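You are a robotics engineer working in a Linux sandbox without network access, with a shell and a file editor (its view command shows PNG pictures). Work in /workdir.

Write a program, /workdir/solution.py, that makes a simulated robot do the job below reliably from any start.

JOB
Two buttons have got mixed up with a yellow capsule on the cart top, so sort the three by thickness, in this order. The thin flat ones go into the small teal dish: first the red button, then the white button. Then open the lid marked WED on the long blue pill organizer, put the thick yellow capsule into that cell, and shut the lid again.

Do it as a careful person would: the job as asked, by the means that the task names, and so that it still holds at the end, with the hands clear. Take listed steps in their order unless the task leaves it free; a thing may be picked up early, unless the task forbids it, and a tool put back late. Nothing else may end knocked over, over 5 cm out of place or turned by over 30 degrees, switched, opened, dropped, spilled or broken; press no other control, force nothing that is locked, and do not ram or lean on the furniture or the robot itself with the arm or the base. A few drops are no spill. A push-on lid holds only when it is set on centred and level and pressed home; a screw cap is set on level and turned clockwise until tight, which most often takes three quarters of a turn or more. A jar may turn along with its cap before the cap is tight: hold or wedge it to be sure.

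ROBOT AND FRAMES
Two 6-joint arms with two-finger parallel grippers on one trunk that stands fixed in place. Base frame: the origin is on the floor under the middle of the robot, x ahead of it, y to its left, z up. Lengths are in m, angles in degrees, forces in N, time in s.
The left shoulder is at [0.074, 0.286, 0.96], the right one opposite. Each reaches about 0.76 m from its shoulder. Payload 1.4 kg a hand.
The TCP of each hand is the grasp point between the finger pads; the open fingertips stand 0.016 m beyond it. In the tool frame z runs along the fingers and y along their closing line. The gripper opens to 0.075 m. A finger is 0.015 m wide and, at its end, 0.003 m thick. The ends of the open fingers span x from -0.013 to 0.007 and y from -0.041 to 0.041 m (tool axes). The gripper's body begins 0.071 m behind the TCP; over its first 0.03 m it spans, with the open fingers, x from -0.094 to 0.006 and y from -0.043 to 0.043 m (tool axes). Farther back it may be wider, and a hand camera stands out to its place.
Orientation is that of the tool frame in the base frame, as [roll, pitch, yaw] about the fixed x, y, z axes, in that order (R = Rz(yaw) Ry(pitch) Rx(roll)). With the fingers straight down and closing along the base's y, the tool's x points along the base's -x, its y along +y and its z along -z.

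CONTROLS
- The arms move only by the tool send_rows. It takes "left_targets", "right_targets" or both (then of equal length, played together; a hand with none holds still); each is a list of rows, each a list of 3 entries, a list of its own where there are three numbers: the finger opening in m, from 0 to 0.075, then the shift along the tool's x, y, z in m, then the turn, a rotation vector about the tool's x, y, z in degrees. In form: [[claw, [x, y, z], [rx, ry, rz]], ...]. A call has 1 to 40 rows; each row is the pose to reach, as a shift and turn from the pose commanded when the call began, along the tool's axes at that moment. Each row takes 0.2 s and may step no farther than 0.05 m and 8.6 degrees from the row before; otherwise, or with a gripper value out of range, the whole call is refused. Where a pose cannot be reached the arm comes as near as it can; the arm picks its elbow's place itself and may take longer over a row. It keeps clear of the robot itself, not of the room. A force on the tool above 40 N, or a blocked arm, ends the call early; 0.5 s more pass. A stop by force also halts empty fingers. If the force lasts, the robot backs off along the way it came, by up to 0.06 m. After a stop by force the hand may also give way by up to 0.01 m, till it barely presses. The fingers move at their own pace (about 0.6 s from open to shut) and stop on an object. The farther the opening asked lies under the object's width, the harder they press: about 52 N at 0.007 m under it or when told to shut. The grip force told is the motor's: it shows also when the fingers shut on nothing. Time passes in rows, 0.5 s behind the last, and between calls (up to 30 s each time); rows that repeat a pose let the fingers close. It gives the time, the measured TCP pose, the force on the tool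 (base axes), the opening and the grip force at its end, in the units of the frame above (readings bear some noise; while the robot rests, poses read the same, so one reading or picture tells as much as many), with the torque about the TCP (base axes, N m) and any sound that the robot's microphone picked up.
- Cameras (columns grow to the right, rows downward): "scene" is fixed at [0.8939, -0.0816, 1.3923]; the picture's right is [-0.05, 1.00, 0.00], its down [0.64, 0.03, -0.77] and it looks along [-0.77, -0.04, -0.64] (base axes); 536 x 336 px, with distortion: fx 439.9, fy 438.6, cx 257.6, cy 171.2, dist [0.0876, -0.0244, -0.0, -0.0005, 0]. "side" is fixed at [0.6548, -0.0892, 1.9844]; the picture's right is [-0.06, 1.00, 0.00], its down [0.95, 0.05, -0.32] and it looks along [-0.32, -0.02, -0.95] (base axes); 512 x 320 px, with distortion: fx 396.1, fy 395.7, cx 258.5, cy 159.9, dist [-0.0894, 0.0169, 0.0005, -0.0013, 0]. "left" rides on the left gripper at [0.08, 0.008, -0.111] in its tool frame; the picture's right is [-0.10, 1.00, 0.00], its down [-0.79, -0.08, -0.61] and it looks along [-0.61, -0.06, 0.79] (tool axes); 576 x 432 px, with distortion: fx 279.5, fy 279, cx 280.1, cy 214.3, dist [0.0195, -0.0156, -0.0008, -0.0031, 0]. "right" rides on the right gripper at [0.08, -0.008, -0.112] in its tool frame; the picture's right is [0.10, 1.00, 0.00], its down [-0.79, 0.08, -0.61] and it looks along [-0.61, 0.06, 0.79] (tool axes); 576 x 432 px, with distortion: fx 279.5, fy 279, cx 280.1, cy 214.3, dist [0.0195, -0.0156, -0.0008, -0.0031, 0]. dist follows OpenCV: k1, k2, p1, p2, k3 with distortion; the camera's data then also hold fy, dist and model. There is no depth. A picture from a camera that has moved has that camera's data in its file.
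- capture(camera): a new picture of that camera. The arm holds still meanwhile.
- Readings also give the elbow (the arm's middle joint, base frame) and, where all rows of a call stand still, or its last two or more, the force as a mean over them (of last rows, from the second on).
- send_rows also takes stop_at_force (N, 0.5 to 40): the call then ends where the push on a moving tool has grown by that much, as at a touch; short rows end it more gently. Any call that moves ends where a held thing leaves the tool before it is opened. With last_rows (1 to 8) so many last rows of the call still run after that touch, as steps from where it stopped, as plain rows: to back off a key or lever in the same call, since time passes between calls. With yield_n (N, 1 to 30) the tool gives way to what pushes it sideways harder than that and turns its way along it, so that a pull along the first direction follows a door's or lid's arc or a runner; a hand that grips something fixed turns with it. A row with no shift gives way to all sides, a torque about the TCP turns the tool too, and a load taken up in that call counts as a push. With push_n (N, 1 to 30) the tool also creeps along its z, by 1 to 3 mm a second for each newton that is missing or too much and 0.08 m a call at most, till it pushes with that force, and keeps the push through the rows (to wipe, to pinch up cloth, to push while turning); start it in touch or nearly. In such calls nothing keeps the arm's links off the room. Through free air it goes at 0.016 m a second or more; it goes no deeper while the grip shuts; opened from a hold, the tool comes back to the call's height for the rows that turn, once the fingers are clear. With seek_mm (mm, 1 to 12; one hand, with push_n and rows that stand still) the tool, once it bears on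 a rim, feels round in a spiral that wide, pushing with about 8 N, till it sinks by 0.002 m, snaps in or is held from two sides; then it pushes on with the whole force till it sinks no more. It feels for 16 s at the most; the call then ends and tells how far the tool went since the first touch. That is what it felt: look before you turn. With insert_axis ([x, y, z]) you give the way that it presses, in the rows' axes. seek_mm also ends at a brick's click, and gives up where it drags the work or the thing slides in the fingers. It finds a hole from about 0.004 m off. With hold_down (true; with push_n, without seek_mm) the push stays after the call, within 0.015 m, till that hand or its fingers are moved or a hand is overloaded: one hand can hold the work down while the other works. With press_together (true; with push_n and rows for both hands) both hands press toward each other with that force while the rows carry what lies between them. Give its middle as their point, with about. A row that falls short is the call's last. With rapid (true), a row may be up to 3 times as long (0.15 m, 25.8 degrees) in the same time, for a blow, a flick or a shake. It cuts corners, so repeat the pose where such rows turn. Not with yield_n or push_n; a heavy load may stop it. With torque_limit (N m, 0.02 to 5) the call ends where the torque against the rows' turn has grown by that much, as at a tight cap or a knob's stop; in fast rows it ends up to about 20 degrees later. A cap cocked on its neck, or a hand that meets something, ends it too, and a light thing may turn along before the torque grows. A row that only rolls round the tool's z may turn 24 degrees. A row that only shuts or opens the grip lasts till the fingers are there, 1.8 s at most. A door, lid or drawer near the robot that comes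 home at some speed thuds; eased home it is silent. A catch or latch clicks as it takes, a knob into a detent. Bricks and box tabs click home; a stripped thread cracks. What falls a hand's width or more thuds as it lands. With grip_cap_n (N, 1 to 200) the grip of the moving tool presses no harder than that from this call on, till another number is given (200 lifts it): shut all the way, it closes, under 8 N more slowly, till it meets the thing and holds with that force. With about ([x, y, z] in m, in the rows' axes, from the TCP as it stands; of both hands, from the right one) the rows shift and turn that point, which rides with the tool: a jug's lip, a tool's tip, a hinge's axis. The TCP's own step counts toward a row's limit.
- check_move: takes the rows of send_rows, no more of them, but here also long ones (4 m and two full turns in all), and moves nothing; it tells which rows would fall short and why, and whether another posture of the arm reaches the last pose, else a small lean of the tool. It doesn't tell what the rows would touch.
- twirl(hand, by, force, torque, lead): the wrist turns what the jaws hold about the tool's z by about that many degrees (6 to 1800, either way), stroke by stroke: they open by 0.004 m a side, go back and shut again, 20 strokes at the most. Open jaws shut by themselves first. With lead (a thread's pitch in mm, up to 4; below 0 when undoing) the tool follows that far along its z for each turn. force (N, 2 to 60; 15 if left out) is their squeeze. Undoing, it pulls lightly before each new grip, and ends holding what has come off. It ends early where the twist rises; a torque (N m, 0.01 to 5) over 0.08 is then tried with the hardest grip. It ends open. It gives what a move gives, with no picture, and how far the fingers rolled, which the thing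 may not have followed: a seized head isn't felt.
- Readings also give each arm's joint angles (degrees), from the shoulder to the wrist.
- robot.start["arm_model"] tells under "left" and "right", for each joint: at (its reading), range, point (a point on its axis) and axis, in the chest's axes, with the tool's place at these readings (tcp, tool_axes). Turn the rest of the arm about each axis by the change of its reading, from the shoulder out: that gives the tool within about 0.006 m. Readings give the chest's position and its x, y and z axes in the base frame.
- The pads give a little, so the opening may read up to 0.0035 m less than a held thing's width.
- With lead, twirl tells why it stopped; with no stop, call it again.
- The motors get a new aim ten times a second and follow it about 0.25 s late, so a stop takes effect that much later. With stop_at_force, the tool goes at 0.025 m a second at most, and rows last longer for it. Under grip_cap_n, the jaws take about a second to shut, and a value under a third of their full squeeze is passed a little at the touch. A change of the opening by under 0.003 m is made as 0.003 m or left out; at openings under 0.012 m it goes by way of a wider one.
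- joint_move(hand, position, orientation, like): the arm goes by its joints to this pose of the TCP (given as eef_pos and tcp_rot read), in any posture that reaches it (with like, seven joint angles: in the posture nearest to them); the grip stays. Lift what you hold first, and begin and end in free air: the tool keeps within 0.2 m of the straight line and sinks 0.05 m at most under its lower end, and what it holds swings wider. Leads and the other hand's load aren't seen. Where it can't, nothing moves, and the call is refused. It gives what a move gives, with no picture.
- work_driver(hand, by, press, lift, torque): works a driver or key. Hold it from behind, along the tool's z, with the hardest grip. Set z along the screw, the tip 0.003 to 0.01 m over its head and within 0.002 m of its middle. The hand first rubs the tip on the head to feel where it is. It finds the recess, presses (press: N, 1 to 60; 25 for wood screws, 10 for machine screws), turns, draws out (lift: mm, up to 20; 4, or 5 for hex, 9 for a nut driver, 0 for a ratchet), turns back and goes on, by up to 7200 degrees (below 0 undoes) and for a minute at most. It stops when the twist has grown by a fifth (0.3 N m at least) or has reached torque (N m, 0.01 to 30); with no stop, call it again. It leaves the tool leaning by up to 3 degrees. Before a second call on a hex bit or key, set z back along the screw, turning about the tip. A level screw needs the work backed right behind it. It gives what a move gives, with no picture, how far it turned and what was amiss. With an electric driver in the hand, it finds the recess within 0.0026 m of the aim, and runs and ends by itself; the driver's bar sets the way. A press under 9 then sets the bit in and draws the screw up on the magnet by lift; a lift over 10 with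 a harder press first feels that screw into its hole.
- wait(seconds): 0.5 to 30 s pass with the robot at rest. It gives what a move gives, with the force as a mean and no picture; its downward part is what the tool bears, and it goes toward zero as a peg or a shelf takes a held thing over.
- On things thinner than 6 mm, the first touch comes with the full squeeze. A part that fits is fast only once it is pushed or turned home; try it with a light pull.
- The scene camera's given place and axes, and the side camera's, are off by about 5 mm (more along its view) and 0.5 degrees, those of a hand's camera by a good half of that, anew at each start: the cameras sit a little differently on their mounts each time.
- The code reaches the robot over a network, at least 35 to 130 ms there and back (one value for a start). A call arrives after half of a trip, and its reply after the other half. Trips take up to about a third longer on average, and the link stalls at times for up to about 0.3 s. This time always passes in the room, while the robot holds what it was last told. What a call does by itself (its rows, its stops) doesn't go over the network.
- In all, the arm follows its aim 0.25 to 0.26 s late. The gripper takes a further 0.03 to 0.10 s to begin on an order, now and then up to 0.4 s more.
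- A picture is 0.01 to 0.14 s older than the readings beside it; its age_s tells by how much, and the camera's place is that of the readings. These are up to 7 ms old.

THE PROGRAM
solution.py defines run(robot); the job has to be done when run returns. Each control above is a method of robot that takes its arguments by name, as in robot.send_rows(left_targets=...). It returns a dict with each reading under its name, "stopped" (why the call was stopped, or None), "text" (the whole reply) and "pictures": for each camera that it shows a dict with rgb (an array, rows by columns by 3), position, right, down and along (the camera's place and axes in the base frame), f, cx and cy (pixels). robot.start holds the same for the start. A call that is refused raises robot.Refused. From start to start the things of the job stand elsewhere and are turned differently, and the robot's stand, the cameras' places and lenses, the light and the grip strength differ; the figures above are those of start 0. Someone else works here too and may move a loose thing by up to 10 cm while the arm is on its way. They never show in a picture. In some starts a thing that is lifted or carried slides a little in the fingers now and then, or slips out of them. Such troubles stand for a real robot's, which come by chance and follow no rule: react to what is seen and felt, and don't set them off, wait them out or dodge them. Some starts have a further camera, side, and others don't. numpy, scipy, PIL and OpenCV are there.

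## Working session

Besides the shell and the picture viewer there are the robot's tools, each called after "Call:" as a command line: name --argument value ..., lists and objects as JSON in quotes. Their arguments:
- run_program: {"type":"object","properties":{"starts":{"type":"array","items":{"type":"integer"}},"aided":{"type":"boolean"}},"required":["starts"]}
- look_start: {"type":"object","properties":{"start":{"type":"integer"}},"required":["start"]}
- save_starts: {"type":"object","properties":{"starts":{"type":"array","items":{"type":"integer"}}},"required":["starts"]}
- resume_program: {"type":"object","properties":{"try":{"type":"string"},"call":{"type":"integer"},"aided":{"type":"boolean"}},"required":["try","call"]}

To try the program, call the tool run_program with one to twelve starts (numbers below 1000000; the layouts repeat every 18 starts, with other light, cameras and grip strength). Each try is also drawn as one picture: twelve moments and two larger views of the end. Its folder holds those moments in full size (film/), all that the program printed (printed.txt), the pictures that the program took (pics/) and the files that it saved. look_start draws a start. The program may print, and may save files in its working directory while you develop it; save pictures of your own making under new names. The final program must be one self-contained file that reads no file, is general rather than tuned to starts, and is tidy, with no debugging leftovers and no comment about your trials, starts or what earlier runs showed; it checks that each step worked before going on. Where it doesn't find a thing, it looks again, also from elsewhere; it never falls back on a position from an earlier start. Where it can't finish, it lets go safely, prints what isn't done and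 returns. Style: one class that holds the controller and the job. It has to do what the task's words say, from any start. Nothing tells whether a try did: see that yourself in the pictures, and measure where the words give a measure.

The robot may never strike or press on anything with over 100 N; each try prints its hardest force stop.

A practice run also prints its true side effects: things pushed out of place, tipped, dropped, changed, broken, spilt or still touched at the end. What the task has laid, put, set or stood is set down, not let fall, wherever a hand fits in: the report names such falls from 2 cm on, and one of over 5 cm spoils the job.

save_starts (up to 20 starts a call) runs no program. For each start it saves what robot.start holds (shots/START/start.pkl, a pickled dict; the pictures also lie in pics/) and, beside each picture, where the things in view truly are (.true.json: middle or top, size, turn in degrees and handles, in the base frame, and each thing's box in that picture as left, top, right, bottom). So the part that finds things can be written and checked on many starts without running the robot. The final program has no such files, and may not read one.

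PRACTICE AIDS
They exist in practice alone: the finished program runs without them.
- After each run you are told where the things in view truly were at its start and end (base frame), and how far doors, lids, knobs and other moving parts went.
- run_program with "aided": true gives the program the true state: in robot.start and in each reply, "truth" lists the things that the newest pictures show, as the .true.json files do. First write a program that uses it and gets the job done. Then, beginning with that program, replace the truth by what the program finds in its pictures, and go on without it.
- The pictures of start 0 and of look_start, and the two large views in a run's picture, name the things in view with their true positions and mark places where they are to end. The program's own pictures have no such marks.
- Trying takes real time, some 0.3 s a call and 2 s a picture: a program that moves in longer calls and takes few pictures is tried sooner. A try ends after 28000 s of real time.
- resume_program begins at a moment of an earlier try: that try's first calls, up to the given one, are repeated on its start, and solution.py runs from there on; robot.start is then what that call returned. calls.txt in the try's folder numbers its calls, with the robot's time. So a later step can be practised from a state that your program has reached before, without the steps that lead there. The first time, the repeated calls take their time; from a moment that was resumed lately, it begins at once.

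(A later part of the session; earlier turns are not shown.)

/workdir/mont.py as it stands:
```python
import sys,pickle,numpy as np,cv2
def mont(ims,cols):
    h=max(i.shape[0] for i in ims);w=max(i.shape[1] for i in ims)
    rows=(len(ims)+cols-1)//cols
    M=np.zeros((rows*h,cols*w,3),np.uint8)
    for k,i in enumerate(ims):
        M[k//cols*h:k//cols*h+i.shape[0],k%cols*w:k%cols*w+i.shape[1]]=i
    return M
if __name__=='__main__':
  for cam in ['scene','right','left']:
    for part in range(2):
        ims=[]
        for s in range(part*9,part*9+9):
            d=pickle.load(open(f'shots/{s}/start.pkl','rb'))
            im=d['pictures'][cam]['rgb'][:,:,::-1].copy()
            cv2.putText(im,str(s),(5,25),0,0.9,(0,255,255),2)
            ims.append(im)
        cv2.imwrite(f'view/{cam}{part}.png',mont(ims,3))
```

View /workdir/view/scene0.png

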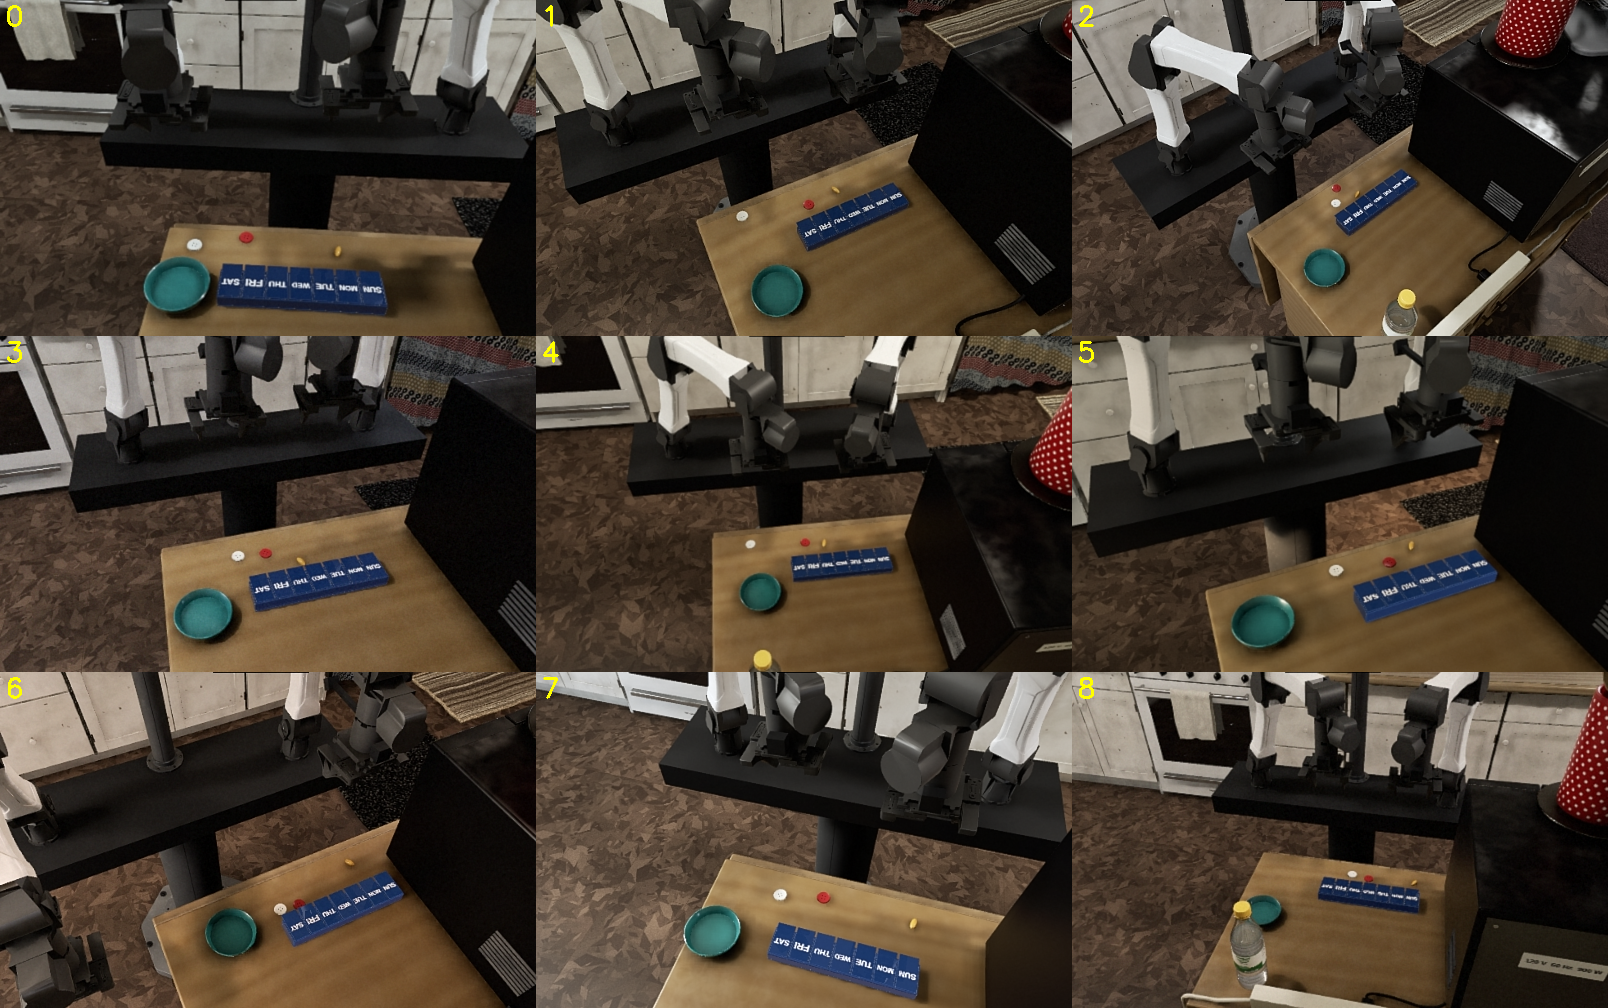

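View /workdir/view/scene1.png

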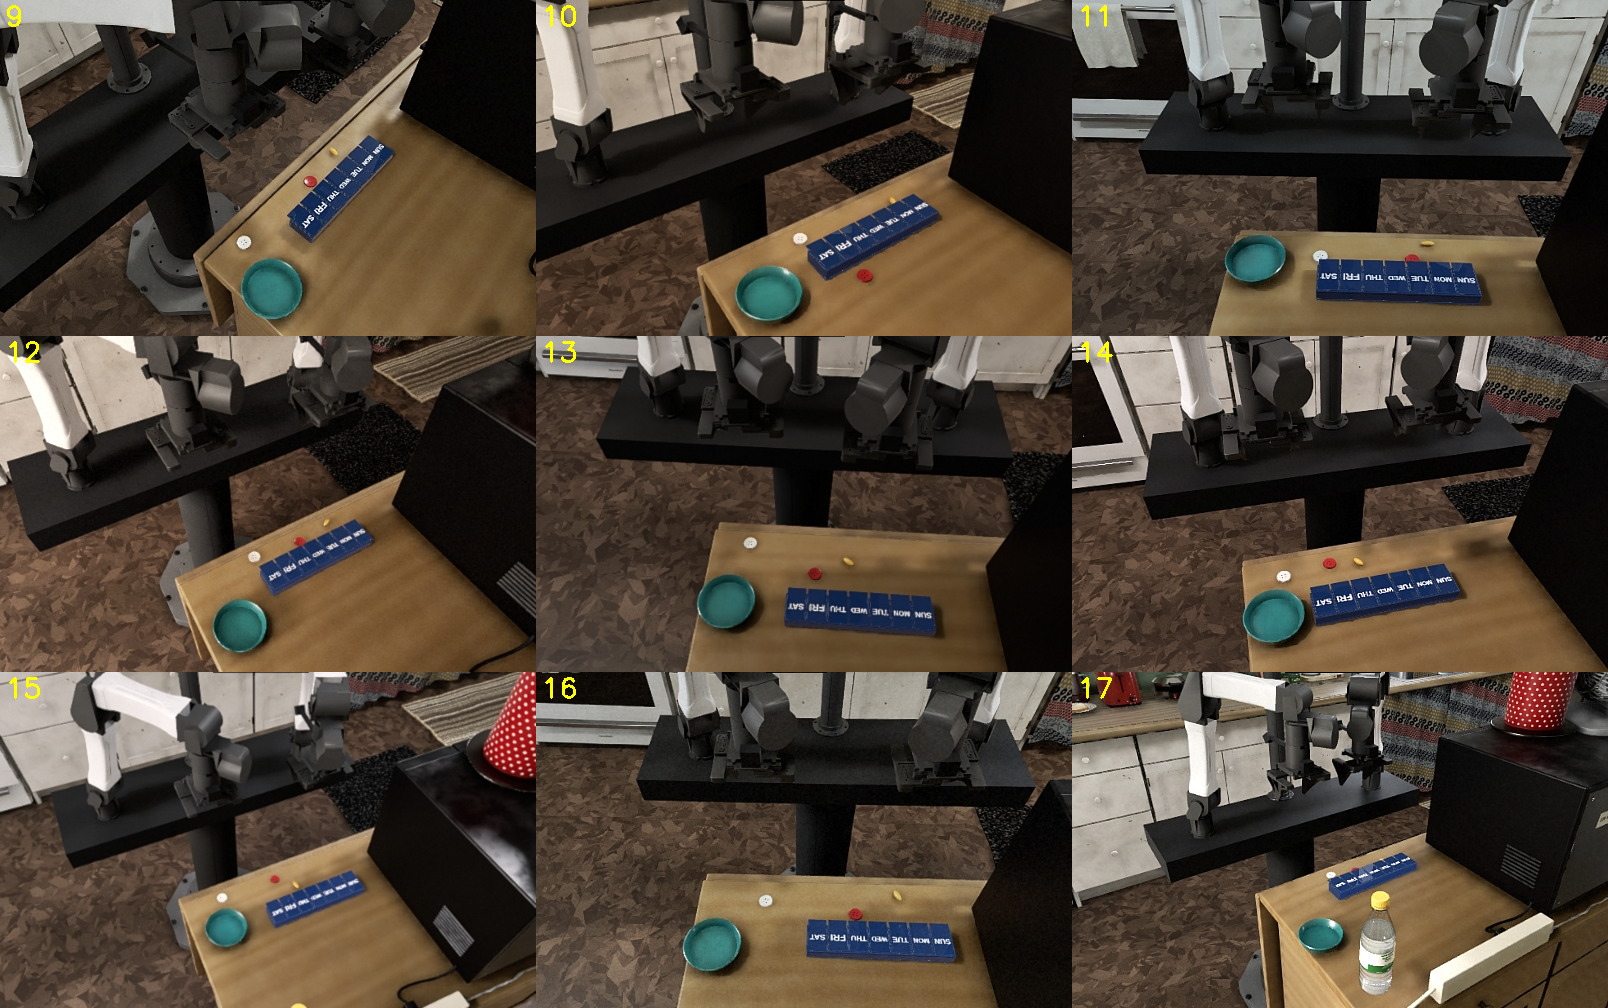

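View /workdir/view/left0.png

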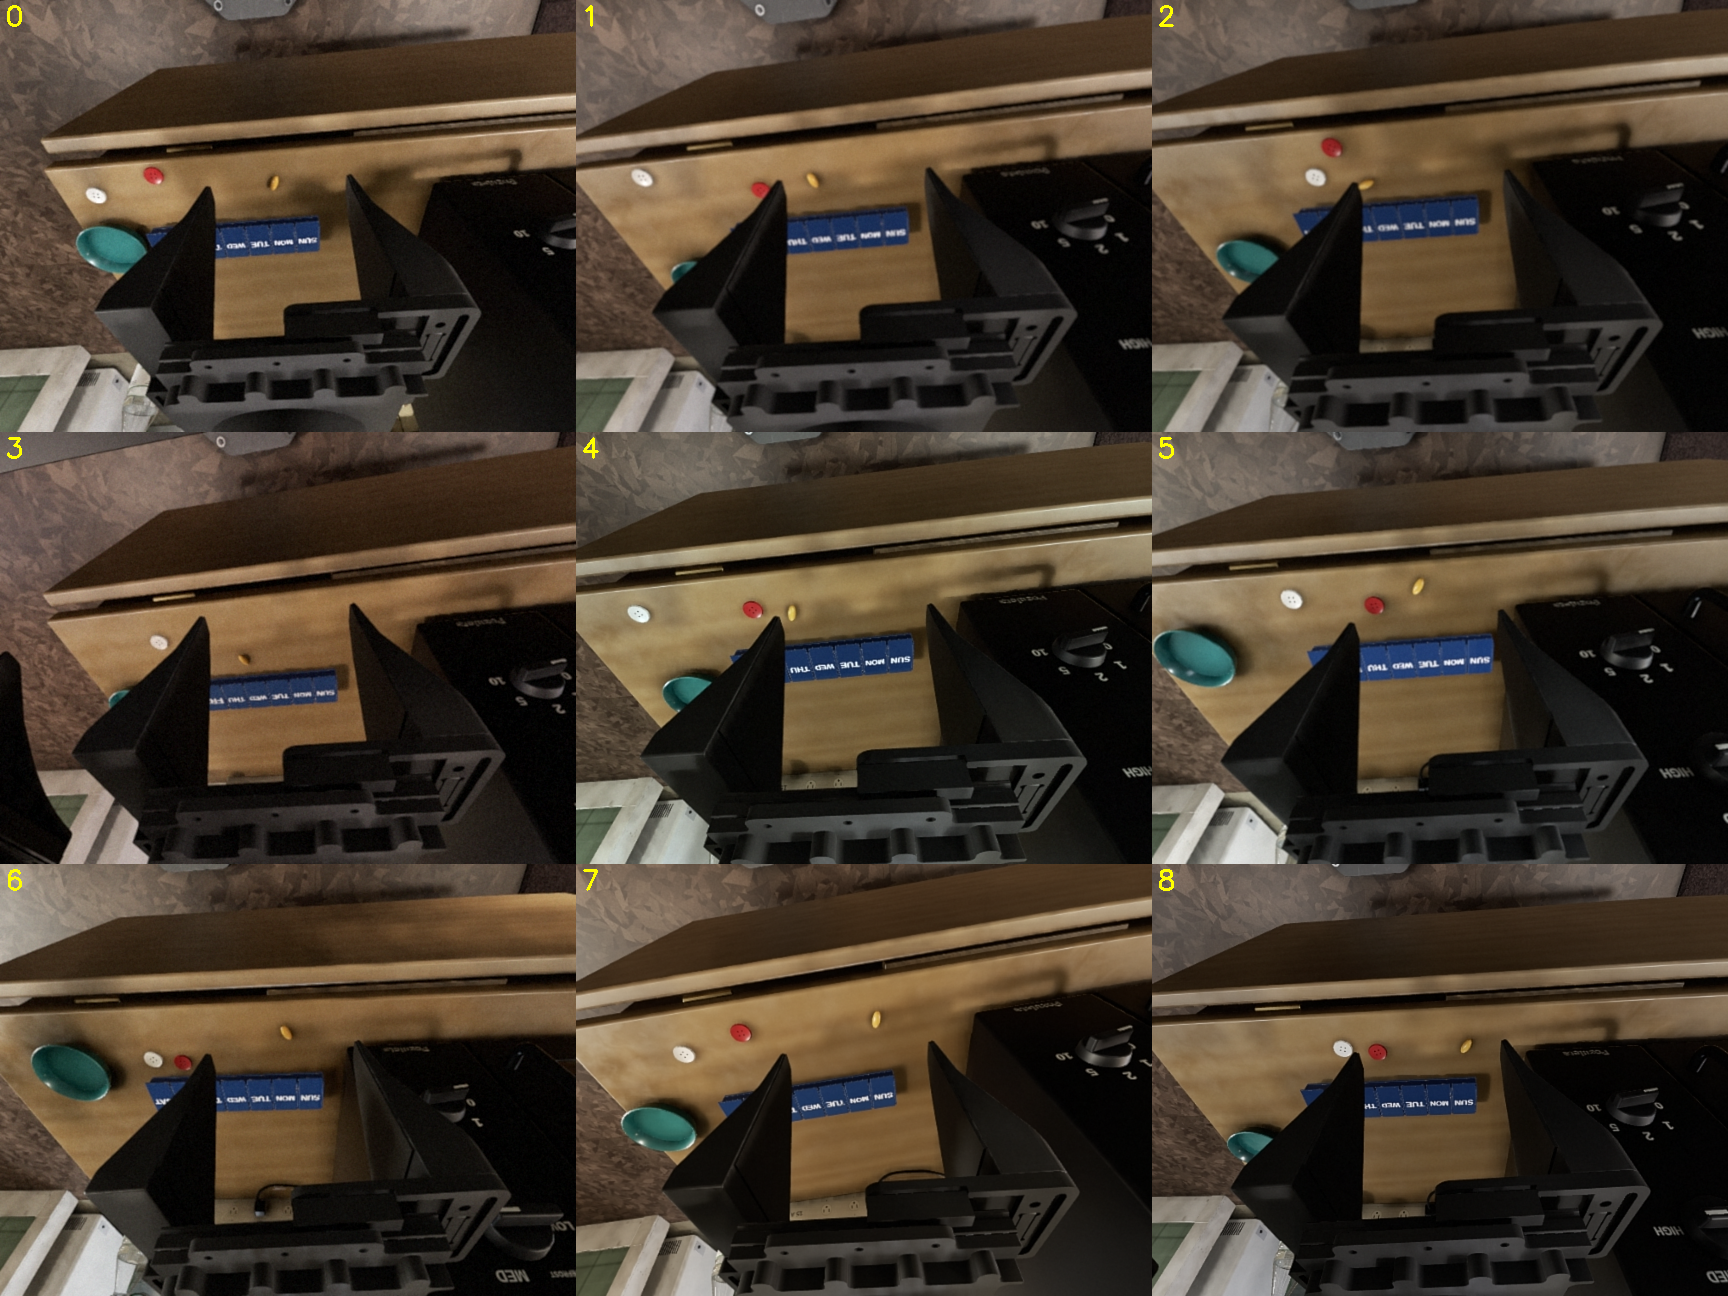

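View /workdir/view/right1.png

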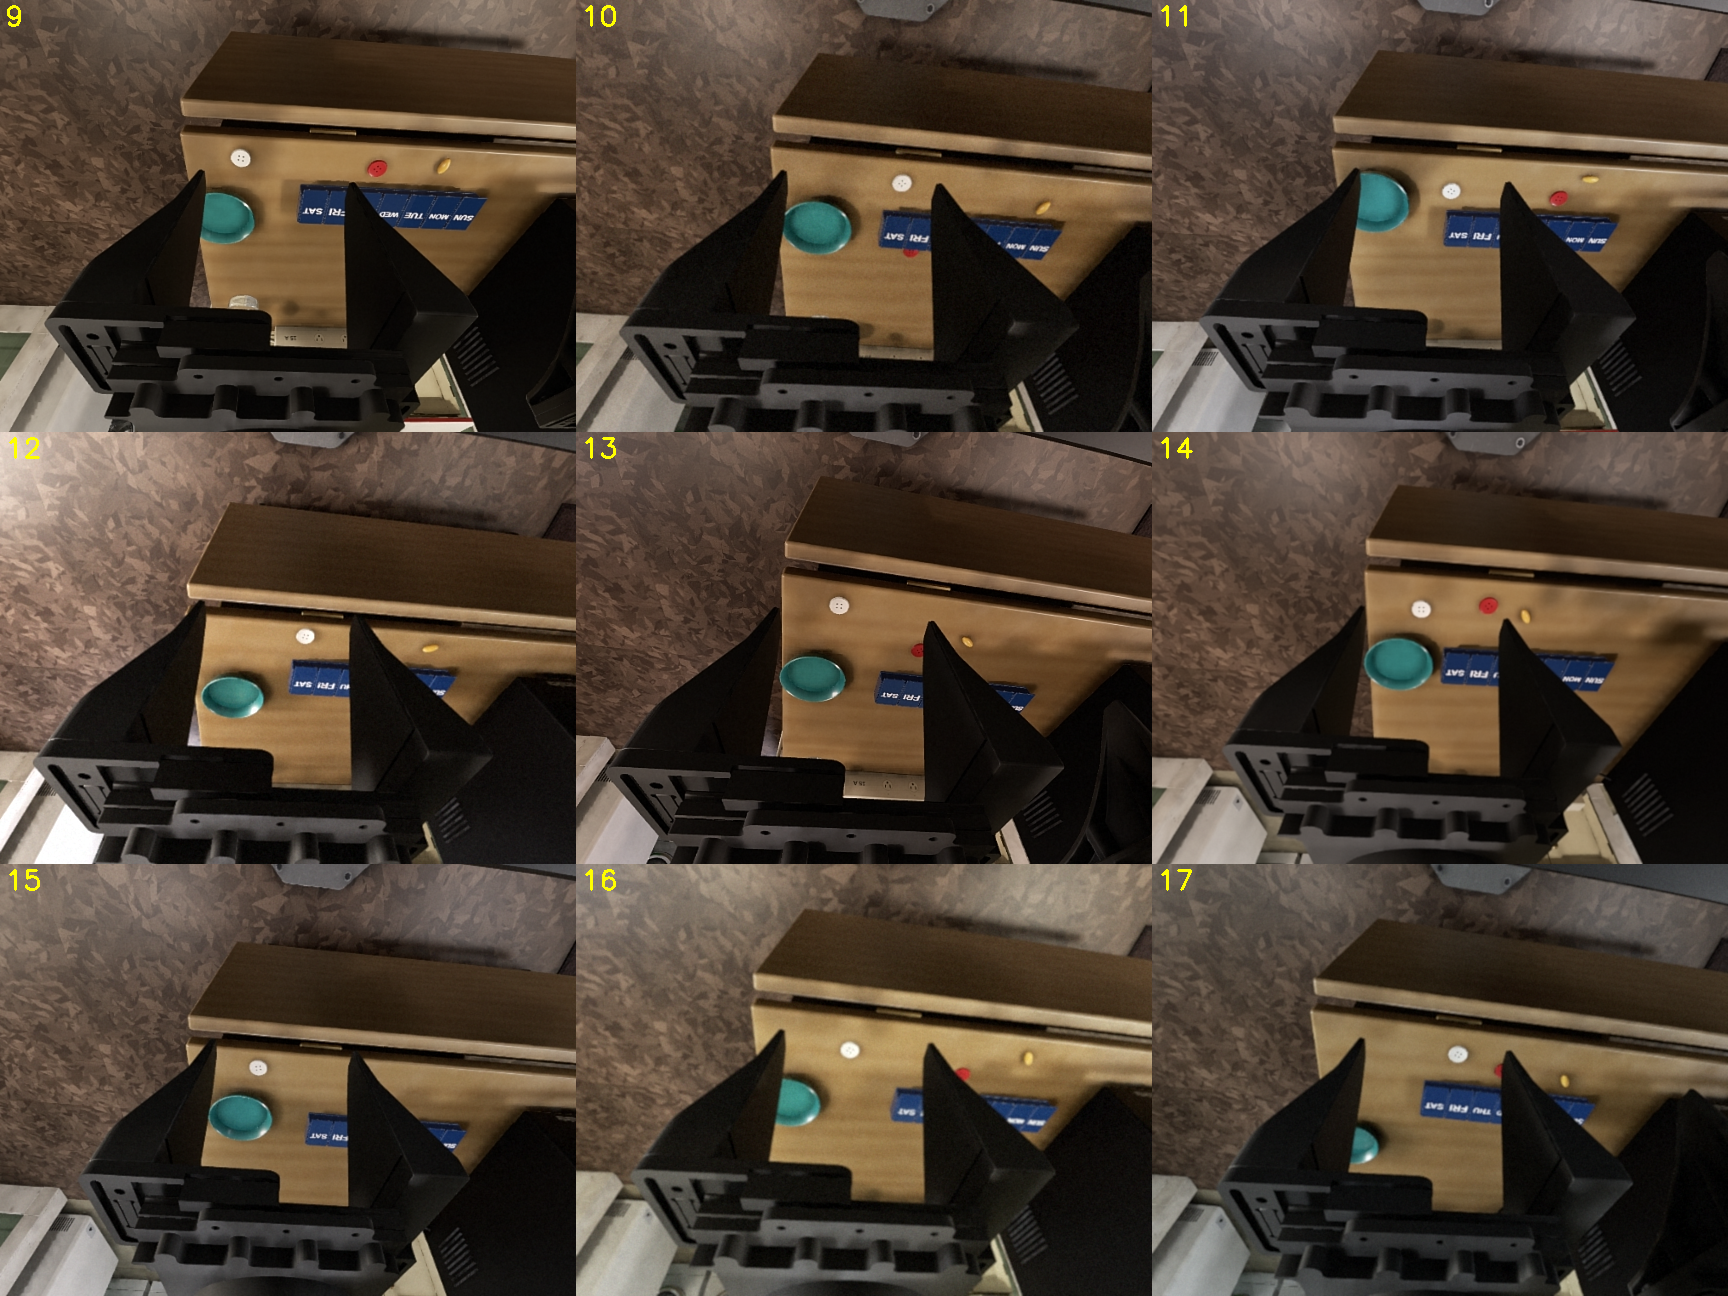

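```bash
cd /workdir; mkdir -p exp; cat > exp/lib.py <<'E'
import numpy as np, cv2, pickle, json
from scipy.spatial.transform import Rotation as Rot
np.set_printoptions(precision=4, suppress=True, linewidth=160)
DOWN = np.diag([-1.0, 1.0, -1.0])
def rot(axis, deg):
    return Rot.from_euler(axis, deg, degrees=True).as_matrix()
def grip_R(yaw=0, lean=0):
    return rot('z', yaw) @ rot('y', -lean) @ DOWN
class X:
    def __init__(s, robot):
        s.r = robot; s.last = robot.start; s.log=[]; s.n=0
        s.gap = {h: s.last[h+'_finger_gap'] for h in ('left','right')}
        s.cmd = {h: s.pose(h) for h in ('left','right')}
    def pose(s, h):
        return np.array(s.last[h+'_eef_pos']), Rot.from_euler('xyz', s.last[h+'_tcp_rot'], degrees=True).as_matrix()
    def keep(s, o, tag):
        s.last = {**s.last, **o}
        s.log.append((tag, o))
        return o
    def show(s, h, tag=''):
        p,R = s.pose(h); cp,cR = s.cmd[h]
        print(f"{tag} t={s.last['time_s']} {h} p={p} err={(p-cp)*1000} rerr={Rot.from_matrix(R@cR.T).as_rotvec(degrees=True)} F={s.last[h+'_force']} gap={s.last[h+'_finger_gap']} g={s.last[h+'_grasp_force']} q={s.last[h+'_joint angles']} stop={s.last.get('stopped')}")
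        t=s.last['text']
        for l in t.split('\n'):
            if not l.startswith(('left_','right_','time_s','chest')): print('    |',l)
    def go(s, h, p=None, R=None, gap=None, step=0.025, ang=6, hold=0, tag='', **kw):
        p0,R0 = s.cmd[h]
        p = p0 if p is None else np.array(p,float); R = R0 if R is None else R
        if gap is not None: s.gap[h]=gap
        d = R0.T@(p-p0); rv = Rot.from_matrix(R0.T@R).as_rotvec(degrees=True)
        n = int(max(1,np.ceil(np.linalg.norm(d)/step),np.ceil(np.linalg.norm(rv)/ang)))
        n=min(n,40-hold)
        rows = [[s.gap[h], (d*k/n).tolist(), (rv*k/n).tolist()] for k in list(range(1,n+1))+[n]*hold]
        o = s.keep(s.r.send_rows(**{h+'_targets':rows}, **kw), 'go')
        s.cmd[h]=(p,R)
        s.show(h,tag)
        if o['stopped']: s.cmd[h]=s.pose(h)
        return o
    def cap(s, c):
        o = s.keep(s.r.capture(camera=c),'cap')
        return o['pictures'][c]
    def truth(s, name):
        for tag,o in reversed([('s',s.r.start)]+s.log):
            t=o.get('truth')
            if not t: continue
            t=t['things'] if isinstance(t,dict) else t
            r=[x for x in t if x['name'].endswith(name)]
            if r: return r
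    def save(s):
        pickle.dump([('start',s.r.start)]+s.log, open('log.pkl','wb'))
E
cat > exp/e1.py <<'E'
def run(robot):
    x=X(robot)
    print(str(robot.start.get('truth'))[:300])
    lid=x.truth('wednesday lid')[0]; H=np.array(lid['handles'][0])
    o=x.go('right',[0.3,-0.3,1.0],grip_R())
    print(o.keys(), o['pictures'].keys())
    x.go('left',H+[-0.03,0,0.10],grip_R())
    x.cap('left')
    x.go('left',H+[-0.02,0,0.05],grip_R())
    x.cap('left')
    x.go('left',H+[-0.03,0,0.02],grip_R(),gap=0.04)
    x.cap('left')
    x.go('left',gap=0.0,hold=4)
    x.cap('left')
    x.go('left',H+[-0.04,0,0.04],grip_R(0,25),gap=0.03)
    x.cap('left')
    # small steps
    p=x.cmd['left'][0].copy()
    for ax in range(3):
        for d in [1,1,1,1,-1,-1,-1,-1]:
            p[ax]+=d*0.002
            x.go('left',p.copy(),tag=f'ax{ax} {d}')
    x.go('left',[0.38,0.0,0.87],grip_R(0,0),gap=0.02)
    x.go('right',[0.38,-0.22,0.92],grip_R(90,20),gap=0.075)
    x.cap('right');x.cap('scene')
    x.go('right',[0.38,-0.15,0.90],grip_R(90,35),gap=0.075)
    x.cap('right');x.cap('scene')
    x.save()
E
cat exp/lib.py exp/e1.py > solution.py
```

```text
(no output)
```

Call:
run_program --starts '[0]' --aided true

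```text
start 0: the program ran to its end; ended at 34 s after 42 calls; force stops 0; side effects: none; picture: runs/002_start0/film.png
truly, at the start (base frame, m): coat button middle [0.356, -0.119, 0.802], turned -9.0 degrees; pill dish middle [0.47, -0.217, 0.81], turned 0.0 degrees; coat button middle [0.379, -0.207, 0.802], turned 74.0 degrees; morning pill organizer wednesday lid middle [0.465, -0.027, 0.826], turned to -0.0 degrees (shut 0.0, open 110.0); fish oil capsule middle [0.38, 0.039, 0.805], turned 160.0 degrees; morning pill organizer wednesday cell top [0.47, -0.027, 0.804], turned -90.0 degrees; morning pill organizer saturday lid middle [0.465, -0.134, 0.826], turned to -0.0 degrees (shut 0.0, open 110.0); morning pill organizer monday lid middle [0.465, 0.044, 0.826], turned to -0.0 degrees (shut 0.0, open 110.0); morning pill organizer friday lid middle [0.465, -0.099, 0.826], turned to -0.0 degrees (shut 0.0, open 110.0); morning pill organizer sunday lid middle [0.465, 0.08, 0.826], turned to -0.0 degrees (shut 0.0, open 110.0); morning pill organizer tuesday lid middle [0.465, 0.009, 0.826], turned to -0.0 degrees (shut 0.0, open 110.0); morning pill organizer thursday lid middle [0.465, -0.063, 0.826], turned to -0.0 degrees (shut 0.0, open 110.0); morning pill organizer middle [0.47, -0.027, 0.812], turned -90.0 degrees; microwave timer middle [0.383, 0.32, 0.93], turned to 0.0 degrees (shut 0.0, open 200.0); cart leaf bracket middle [0.339, 0.334, 0.733], turned to 0.0 degrees (shut 0.0, open 90.0); lid middle [0.75, -0.237, 1.01], turned 90.0 degrees
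truly, at the end (base frame, m): coat button middle [0.356, -0.119, 0.802], turned -9.0 degrees; pill dish middle [0.47, -0.217, 0.81], turned 0.0 degrees; coat button middle [0.379, -0.207, 0.802], turned 74.0 degrees; morning pill organizer wednesday lid middle [0.465, -0.027, 0.826], turned to -0.0 degrees (shut 0.0, open 110.0); fish oil capsule middle [0.38, 0.039, 0.805], turned 160.0 degrees; morning pill organizer wednesday cell top [0.47, -0.027, 0.804], turned -90.0 degrees; morning pill organizer saturday lid middle [0.465, -0.134, 0.826], turned to -0.0 degrees (shut 0.0, open 110.0); morning pill organizer friday lid middle [0.465, -0.099, 0.826], turned to -0.0 degrees (shut 0.0, open 110.0); morning pill organizer thursday lid middle [0.465, -0.063, 0.826], turned to -0.0 degrees (shut 0.0, open 110.0); morning pill organizer monday lid middle [0.465, 0.044, 0.826], turned to -0.0 degrees (shut 0.0, open 110.0); morning pill organizer tuesday lid middle [0.465, 0.009, 0.826], turned to -0.0 degrees (shut 0.0, open 110.0); morning pill organizer sunday lid middle [0.465, 0.08, 0.826], turned to -0.0 degrees (shut 0.0, open 110.0); morning pill organizer middle [0.47, -0.027, 0.812], turned -90.0 degrees; microwave timer middle [0.383, 0.32, 0.93], turned to 0.0 degrees (shut 0.0, open 200.0); cart leaf bracket middle [0.339, 0.334, 0.733], turned to 0.0 degrees (shut 0.0, open 90.0); water bottle middle [0.75, -0.237, 0.906], turned 90.0 degrees
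truly, parts that move: morning pill organizer wednesday lid turns from 0 (shut) to 110 (open) degrees: -0 at the start, -0 to -0 on the way, -0 at the end; morning pill organizer saturday lid turns from 0 (shut) to 110 (open) degrees: -0 at the start, -0 to -0 on the way, -0 at the end; morning pill organizer monday lid turns from 0 (shut) to 110 (open) degrees: -0 at the start, -0 to -0 on the way, -0 at the end; morning pill organizer friday lid turns from 0 (shut) to 110 (open) degrees: -0 at the start, -0 to -0 on the way, -0 at the end; morning pill organizer sunday lid turns from 0 (shut) to 110 (open) degrees: -0 at the start, -0 to -0 on the way, -0 at the end; morning pill organizer tuesday lid turns from 0 (shut) to 110 (open) degrees: -0 at the start, -0 to -0 on the way, -0 at the end; morning pill organizer thursday lid turns from 0 (shut) to 110 (open) degrees: -0 at the start, -0 to -0 on the way, -0 at the end; microwave timer turns from 0 (shut) to 200 (open) degrees: 0 at the start, 0 to 0 on the way, 0 at the end
=[-0.3626  0.1003 -0.2687] F=[-1.0, 2.5, -1.3] gap=0.03 g=0.0 q=[49.3, 23.6, 0.0, 94.5, 44.7, 108.3, 46.3] stop=None
    | left joints allow a turn about the tool's z of: [170.0, -70.0]
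ax2 1 t=23.6 left p=[0.3462 0.0006 0.9016] err=[-51.8  27.6  29.6] rerr=[-0.4532  0.     -0.2113] F=[-1.4, 2.3, -2.4] gap=0.03 g=0.1 q=[49.3, 23.6, 0.0, 94.0, 45.2, 108.3, 46.3] stop=None
    | left joints allow a turn about the tool's z of: [170.0, -70.0]
ax2 1 t=24.4 left p=[0.3459 0.0009 0.9019] err=[-52.1  27.9  27.9] rerr=[-0.3626  0.1003 -0.2687] F=[-1.5, 2.2, -1.3] gap=0.03 g=0.1 q=[49.3, 23.6, 0.0, 93.9, 45.4, 108.3, 46.3] stop=None
    | left joints allow a turn about the tool's z of: [170.0, -70.0]
ax2 -1 t=25.2 left p=[0.3462 0.0011 0.9017] err=[-51.8  28.1  29.7] rerr=[-0.3626  0.1003 -0.2687] F=[-0.5, 2.4, -1.3] gap=0.03 g=0.1 q=[49.3, 23.6, 0.0, 93.9, 45.4, 108.3, 46.3] stop=None
    | left joints allow a turn about the tool's z of: [170.0, -70.0]
ax2 -1 t=26.0 left p=[0.347  0.0006 0.9021] err=[-51.   27.6  32.1] rerr=[-0.5438 -0.     -0.2536] F=[2.1, -1.7, 0.5] gap=0.03 g=0.0 q=[49.3, 23.6, 0.0, 93.9, 45.1, 108.3, 46.3] stop=None
    | left joints allow a turn about the tool's z of: [170.0, -70.0]
ax2 -1 t=26.7 left p=[ 0.3477 -0.0005  0.9025] err=[-50.3  26.5  34.5] rerr=[-0.8147 -0.2014 -0.1818] F=[1.5, -0.1, 1.1] gap=0.03 g=0.0 q=[49.3, 23.6, 0.0, 93.9, 44.8, 108.3, 46.3] stop=None
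    | left joints allow a turn about the tool's z of: [170.0, -70.0]
ax2 -1 t=27.5 left p=[ 0.3479 -0.0006  0.9012] err=[-50.1  26.4  35.2] rerr=[-0.9047 -0.3016 -0.225 ] F=[0.3, -0.4, 1.2] gap=0.03 g=0.0 q=[49.3, 23.6, 0.0, 94.1, 44.4, 108.3, 46.3] stop=None
    | left joints allow a turn about the tool's z of: [170.0, -70.0]
 t=29.2 left p=[0.3287 0.0267 0.9019] err=[-51.3  26.7  31.9] rerr=[-0.2005 -0.5998 -0.101 ] F=[-6.3, 5.8, -2.7] gap=0.0199 g=0.1 q=[41.3, 32.9, 0.0, 79.7, 66.8, 90.3, 41.2] stop=None
    | left joints allow a turn about the tool's z of: [160.0, -70.0]
 t=33.0 right p=[ 0.3778 -0.221   0.9206] err=[-2.2 -1.   0.6] rerr=[-0.4     0.0017 -0.5   ] F=[-4.5, -1.9, -1.5] gap=0.075 g=0.0 q=[11.5, 11.3, 0.0, 104.6, 59.8, 70.8, -77.4] stop=None
    | right joints allow a turn about the tool's z of: [210.0, -30.0]
 t=34.2 right p=[ 0.3812 -0.1512  0.9027] err=[ 1.2 -1.2  2.7] rerr=[-0.1983 -0.6566 -0.1577] F=[3.1, -0.3, 2.0] gap=0.075 g=0.0 q=[15.7, 12.7, 0.0, 109.8, 46.1, 56.9, -70.9] stop=None
    | right joints allow a turn about the tool's z of: [200.0, -40.0]
```

```bash
cd /workdir; ls runs runs/002_start0 runs/002_start0/pics; grep -v "joints allow" runs/002_start0/printed.txt | cut -c1-260 | head -42; head -5 runs/002_start0/calls.txt
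```

```text
runs:
002_start0

runs/002_start0:
calls.txt
film
film.png
log.pkl
pics
printed.txt
solution.py

runs/002_start0/pics:
000_left.json
000_left.png
000_right.json
000_right.png
000_scene.json
000_scene.png
000_side.json
000_side.png
003_left.json
003_left.png
005_left.json
005_left.png
008_left.json
008_left.png
010_left.json
010_left.png
012_left.json
012_left.png
044_right.json
044_right.png
045_scene.json
045_scene.png
047_right.json
047_right.png
048_scene.json
048_scene.png
[{'name': 'coat button', 'centre': [0.356, -0.119, 0.802], 'size': [0.025, 0.025, 0.004], 'yaw': -9.0, 'tilt': 0, 'foot_top_z': [0.8, 0.804]}, {'name': 'pill dish', 'centre': [0.47, -0.217, 0.81], 'size': [0.1, 0.098, 0.021], 'yaw': 0.0, 'tilt': 0, 'foot_top_z
 t=1.4 right p=[ 0.3002 -0.299   0.9986] err=[ 0.2  1.  -1.4] rerr=[ 0.1003  0.2999 -0.1003] F=[5.8, 0.9, 2.7] gap=0.075 g=0.1 q=[0.1, 2.9, 0.0, 97.4, 79.9, 89.9, 0.3] stop=None
 t=3.1 left p=[ 0.3569 -0.0004  0.9615] err=[-51.1  26.6  35.5] rerr=[-0.4006 -0.6996 -0.1024] F=[-6.3, 5.4, -2.8] gap=0.075 g=0.1 q=[41.4, 44.4, 0.0, 47.1, 87.7, 90.1, 41.4] stop=None
    | left hand out of reach, approached as far as the arm can: row 6 (row 6: joint 4 at its end (1 is at the shoulder); short by 0.02 m and 0.0 degrees)
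 t=4.4 left p=[ 0.3682 -0.0008  0.9132] err=[-49.8  26.2  37.2] rerr=[-0.7009 -0.9994 -0.1061] F=[2.4, -1.9, 2.7] gap=0.075 g=0.1 q=[40.6, 44.8, 0.0, 57.3, 76.7, 90.2, 40.5] stop=None
 t=5.5 left p=[0.3581 0.0022 0.8716] err=[-49.9  29.2  25.6] rerr=[ 0.4003  0.1993 -0.2007] F=[7.8, -5.1, -0.2] gap=0.0401 g=0.0 q=[41.1, 44.7, 0.0, 67.3, 68.5, 90.2, 41.0] stop=None
 t=7.3 left p=[0.3576 0.0027 0.8715] err=[-50.4  29.7  25.5] rerr=[ 0.5007  0.3991 -0.2017] F=[2.4, -0.9, -1.2] gap=0.0 g=40.0 q=[41.1, 44.7, 0.0, 67.3, 68.6, 90.2, 40.9] stop=None
 t=8.9 left p=[0.3483 0.0006 0.894 ] err=[-49.7  27.6  28. ] rerr=[-0.0908  0.5    -0.0419] F=[3.4, -3.7, 0.5] gap=0.03 g=0.0 q=[49.1, 24.8, 0.0, 93.9, 44.6, 108.2, 46.3] stop=None
ax0 1 t=9.8 left p=[0.3486 0.0011 0.8939] err=[-51.4  28.1  27.9] rerr=[ 0.   0.5 -0. ] F=[2.0, -1.8, -0.2] gap=0.03 g=0.0 q=[49.0, 24.9, 0.0, 93.9, 44.6, 108.2, 46.3] stop=None
ax0 1 t=10.5 left p=[0.3492 0.0016 0.8939] err=[-52.8  28.6  27.9] rerr=[-0.0004  0.5     0.1   ] F=[0.2, -0.7, -0.3] gap=0.03 g=0.1 q=[48.9, 24.9, 0.0, 93.9, 44.6, 108.2, 46.3] stop=None
ax0 1 t=11.3 left p=[0.3499 0.0018 0.8943] err=[-54.1  28.8  28.3] rerr=[-0.0917  0.4998  0.1581] F=[-1.2, 1.7, -1.2] gap=0.03 g=0.1 q=[48.8, 24.9, 0.0, 93.8, 44.6, 108.2, 46.2] stop=None
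ax0 1 t=12.1 left p=[0.3524 0.0006 0.8961] err=[-53.6  27.6  30.1] rerr=[-0.3635  0.1987  0.2316] F=[-3.6, 2.5, -1.6] gap=0.03 g=0.1 q=[48.7, 24.9, 0.0, 93.3, 44.6, 108.2, 46.2] stop=None
ax0 -1 t=12.8 left p=[0.3521 0.0004 0.8962] err=[-51.9  27.4  30.2] rerr=[-0.3635  0.1987  0.2316] F=[-0.8, 1.5, -1.6] gap=0.03 g=0.1 q=[48.7, 24.9, 0.0, 93.3, 44.6, 108.2, 46.2] stop=None
ax0 -1 t=13.6 left p=[0.3519 0.0002 0.8963] err=[-50.1  27.2  30.3] rerr=[-0.3633  0.199   0.1316] F=[1.1, -2.0, 0.4] gap=0.03 g=0.1 q=[48.7, 24.9, 0.0, 93.3, 44.6, 108.2, 46.2] stop=None
ax0 -1 t=14.4 left p=[ 0.3504 -0.0004  0.8957] err=[-49.6  26.6  29.7] rerr=[-0.363   0.1997 -0.0684] F=[5.0, -4.5, 0.8] gap=0.03 g=0.0 q=[49.0, 24.8, 0.0, 93.6, 44.4, 108.2, 46.2] stop=None
ax0 -1 t=15.2 left p=[0.3481 0.0004 0.8934] err=[-49.9  27.4  27.4] rerr=[-0.0904  0.4001 -0.1419] F=[3.2, -2.6, -0.5] gap=0.03 g=0.0 q=[49.1, 24.8, 0.0, 94.0, 44.4, 108.3, 46.3] stop=None
ax1 1 t=15.9 left p=[0.3476 0.0015 0.8926] err=[-50.4  26.5  26.6] rerr=[ 0.0003  0.4    -0.1   ] F=[2.6, -3.7, 1.3] gap=0.03 g=0.1 q=[49.1, 24.7, 0.0, 94.5, 44.1, 108.3, 46.3] stop=None
ax1 1 t=16.7 left p=[0.3475 0.003  0.8925] err=[-50.5  26.   26.5] rerr=[-0.0908  0.4    -0.0419] F=[2.4, -2.7, 0.4] gap=0.03 g=0.0 q=[49.0, 24.4, 0.0, 94.9, 43.9, 108.3, 46.2] stop=None
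ax1 1 t=17.5 left p=[0.3468 0.0048 0.8927] err=[-51.2  25.8  26.7] rerr=[-0.091   0.2999  0.058 ] F=[2.3, -2.1, 0.4] gap=0.03 g=0.2 q=[48.9, 24.0, 0.0, 95.5, 43.7, 108.3, 46.2] stop=None
ax1 1 t=18.2 left p=[0.3463 0.0065 0.8932] err=[-51.7  25.5  27.2] rerr=[-0.091   0.2999  0.058 ] F=[1.8, -3.1, -0.1] gap=0.03 g=0.1 q=[48.8, 23.6, 0.0, 96.0, 43.5, 108.3, 46.1] stop=None
ax1 -1 t=19.0 left p=[0.346  0.0062 0.893 ] err=[-52.   27.2  27. ] rerr=[-0.091   0.2999  0.058 ] F=[1.6, -1.4, 0.2] gap=0.03 g=0.0 q=[48.9, 23.6, 0.0, 96.0, 43.5, 108.3, 46.2] stop=None
ax1 -1 t=19.8 left p=[0.3455 0.0056 0.8929] err=[-52.5  28.6  26.9] rerr=[-0.0907  0.3    -0.042 ] F=[-2.5, 0.9, -0.8] gap=0.03 g=0.1 q=[48.9, 23.6, 0.0, 96.0, 43.5, 108.3, 46.2] stop=None
ax1 -1 t=20.6 left p=[0.346  0.0034 0.8944] err=[-52.   28.4  28.4] rerr=[-0.3627  0.1    -0.1687] F=[-3.0, 5.7, -1.1] gap=0.03 g=0.1 q=[49.1, 23.6, 0.0, 95.6, 43.6, 108.3, 46.2] stop=None
ax1 -1 t=21.3 left p=[0.3467 0.0011 0.8975] err=[-51.3  28.1  31.5] rerr=[-0.6341 -0.1006 -0.1964] F=[-1.2, 2.6, -1.5] gap=0.03 g=0.1 q=[49.2, 23.6, 0.0, 95.0, 43.9, 108.3, 46.3] stop=None
ax2 1 t=22.1 left p=[0.3457 0.0012 0.898 ] err=[-52.3  28.2  30. ] rerr=[-0.5438 -0.     -0.2536] F=[-0.5, 3.1, -2.7] gap=0.03 g=0.1 q=[49.3, 23.6, 0.0, 94.8, 44.2, 108.3, 46.4] stop=None
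ax2 1 t=22.9 left p=[0.3456 0.0016 0.8992] err=[-52.4  28.6  29.2] rerr=[-0.3626  0.1003 -0.2687] F=[-1.0, 2.5, -1.3] gap=0.03 g=0.0 q=[49.3, 23.6, 0.0, 94.5, 44.7, 108.3, 46.3] stop=None
ax2 1 t=23.6 left p=[0.3462 0.0006 0.9016] err=[-51.8  27.6  29.6] rerr=[-0.4532  0.     -0.2113] F=[-1.4, 2.3, -2.4] gap=0.03 g=0.1 q=[49.3, 23.6, 0.0, 94.0, 45.2, 108.3, 46.3] stop=None
ax2 1 t=24.4 left p=[0.3459 0.0009 0.9019] err=[-52.1  27.9  27.9] rerr=[-0.3626  0.1003 -0.2687] F=[-1.5, 2.2, -1.3] gap=0.03 g=0.1 q=[49.3, 23.6, 0.0, 93.9, 45.4, 108.3, 46.3] stop=None
ax2 -1 t=25.2 left p=[0.3462 0.0011 0.9017] err=[-51.8  28.1  29.7] rerr=[-0.3626  0.1003 -0.2687] F=[-0.5, 2.4, -1.3] gap=0.03 g=0.1 q=[49.3, 23.6, 0.0, 93.9, 45.4, 108.3, 46.3] stop=None
ax2 -1 t=26.0 left p=[0.347  0.0006 0.9021] err=[-51.   27.6  32.1] rerr=[-0.5438 -0.     -0.2536] F=[2.1, -1.7, 0.5] gap=0.03 g=0.0 q=[49.3, 23.6, 0.0, 93.9, 45.1, 108.3, 46.3] stop=None
ax2 -1 t=26.7 left p=[ 0.3477 -0.0005  0.9025] err=[-50.3  26.5  34.5] rerr=[-0.8147 -0.2014 -0.1818] F=[1.5, -0.1, 1.1] gap=0.03 g=0.0 q=[49.3, 23.6, 0.0, 93.9, 44.8, 108.3, 46.3] stop=None
ax2 -1 t=27.5 left p=[ 0.3479 -0.0006  0.9012] err=[-50.1  26.4  35.2] rerr=[-0.9047 -0.3016 -0.225 ] F=[0.3, -0.4, 1.2] gap=0.03 g=0.0 q=[49.3, 23.6, 0.0, 94.1, 44.4, 108.3, 46.3] stop=None
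 t=29.2 left p=[0.3287 0.0267 0.9019] err=[-51.3  26.7  31.9] rerr=[-0.2005 -0.5998 -0.101 ] F=[-6.3, 5.8, -2.7] gap=0.0199 g=0.1 q=[41.3, 32.9, 0.0, 79.7, 66.8, 90.3, 41.2] stop=None
 t=33.0 right p=[ 0.3778 -0.221   0.9206] err=[-2.2 -1.   0.6] rerr=[-0.4     0.0017 -0.5   ] F=[-4.5, -1.9, -1.5] gap=0.075 g=0.0 q=[11.5, 11.3, 0.0, 104.6, 59.8, 70.8, -77.4] stop=None
 t=34.2 right p=[ 0.3812 -0.1512  0.9027] err=[ 1.2 -1.2  2.7] rerr=[-0.1983 -0.6566 -0.1577] F=[3.1, -0.3, 2.0] gap=0.075 g=0.0 q=[15.7, 12.7, 0.0, 109.8, 46.1, 56.9, -70.9] stop=None
1 1.4 s send_rows
2 3.1 s send_rows
3 3.2 s capture
4 4.4 s send_rows
5 4.5 s capture
```

View /workdir/runs/002_start0/film.png

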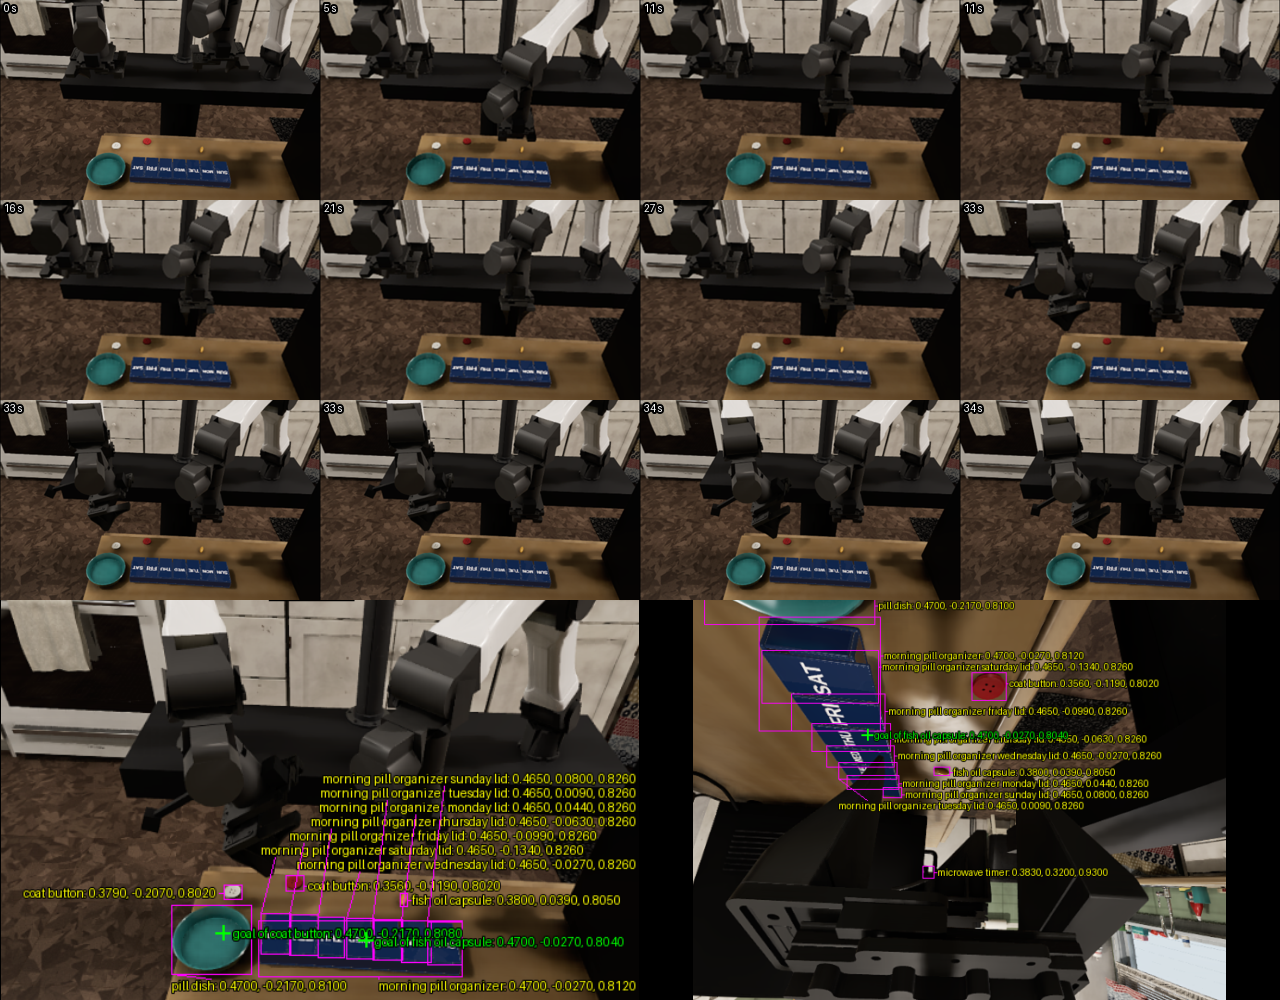

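```bash
cd /workdir; cat > m.py <<'E'
import sys,cv2,glob,os
from mont import mont
# usage: m.py out cols scale files...
out,cols,sc=sys.argv[1],int(sys.argv[2]),float(sys.argv[3])
ims=[]
for f in sys.argv[4:]:
    crop=None
    if ':' in f: f,c=f.split(':'); crop=list(map(int,c.split(',')))
    im=cv2.imread(f)
    if crop: im=im[crop[1]:crop[3],crop[0]:crop[2]]
    im=cv2.resize(im,None,fx=sc,fy=sc,interpolation=cv2.INTER_CUBIC if sc>1 else cv2.INTER_AREA)
    g=float(os.environ.get('G',1))
    if g!=1: im=(255*(im/255.)**g).astype('uint8')
    cv2.putText(im,os.path.basename(f)[:-4],(4,16),0,0.55,(0,255,255),1)
    ims.append(im)
cv2.imwrite(out,mont(ims,cols))
E
P=runs/002_start0/pics; G=0.6 python3 m.py view/a.png 2 1.3 $P/005_left.png $P/008_left.png $P/010_left.png $P/012_left.png
```

```text
(no output)
```

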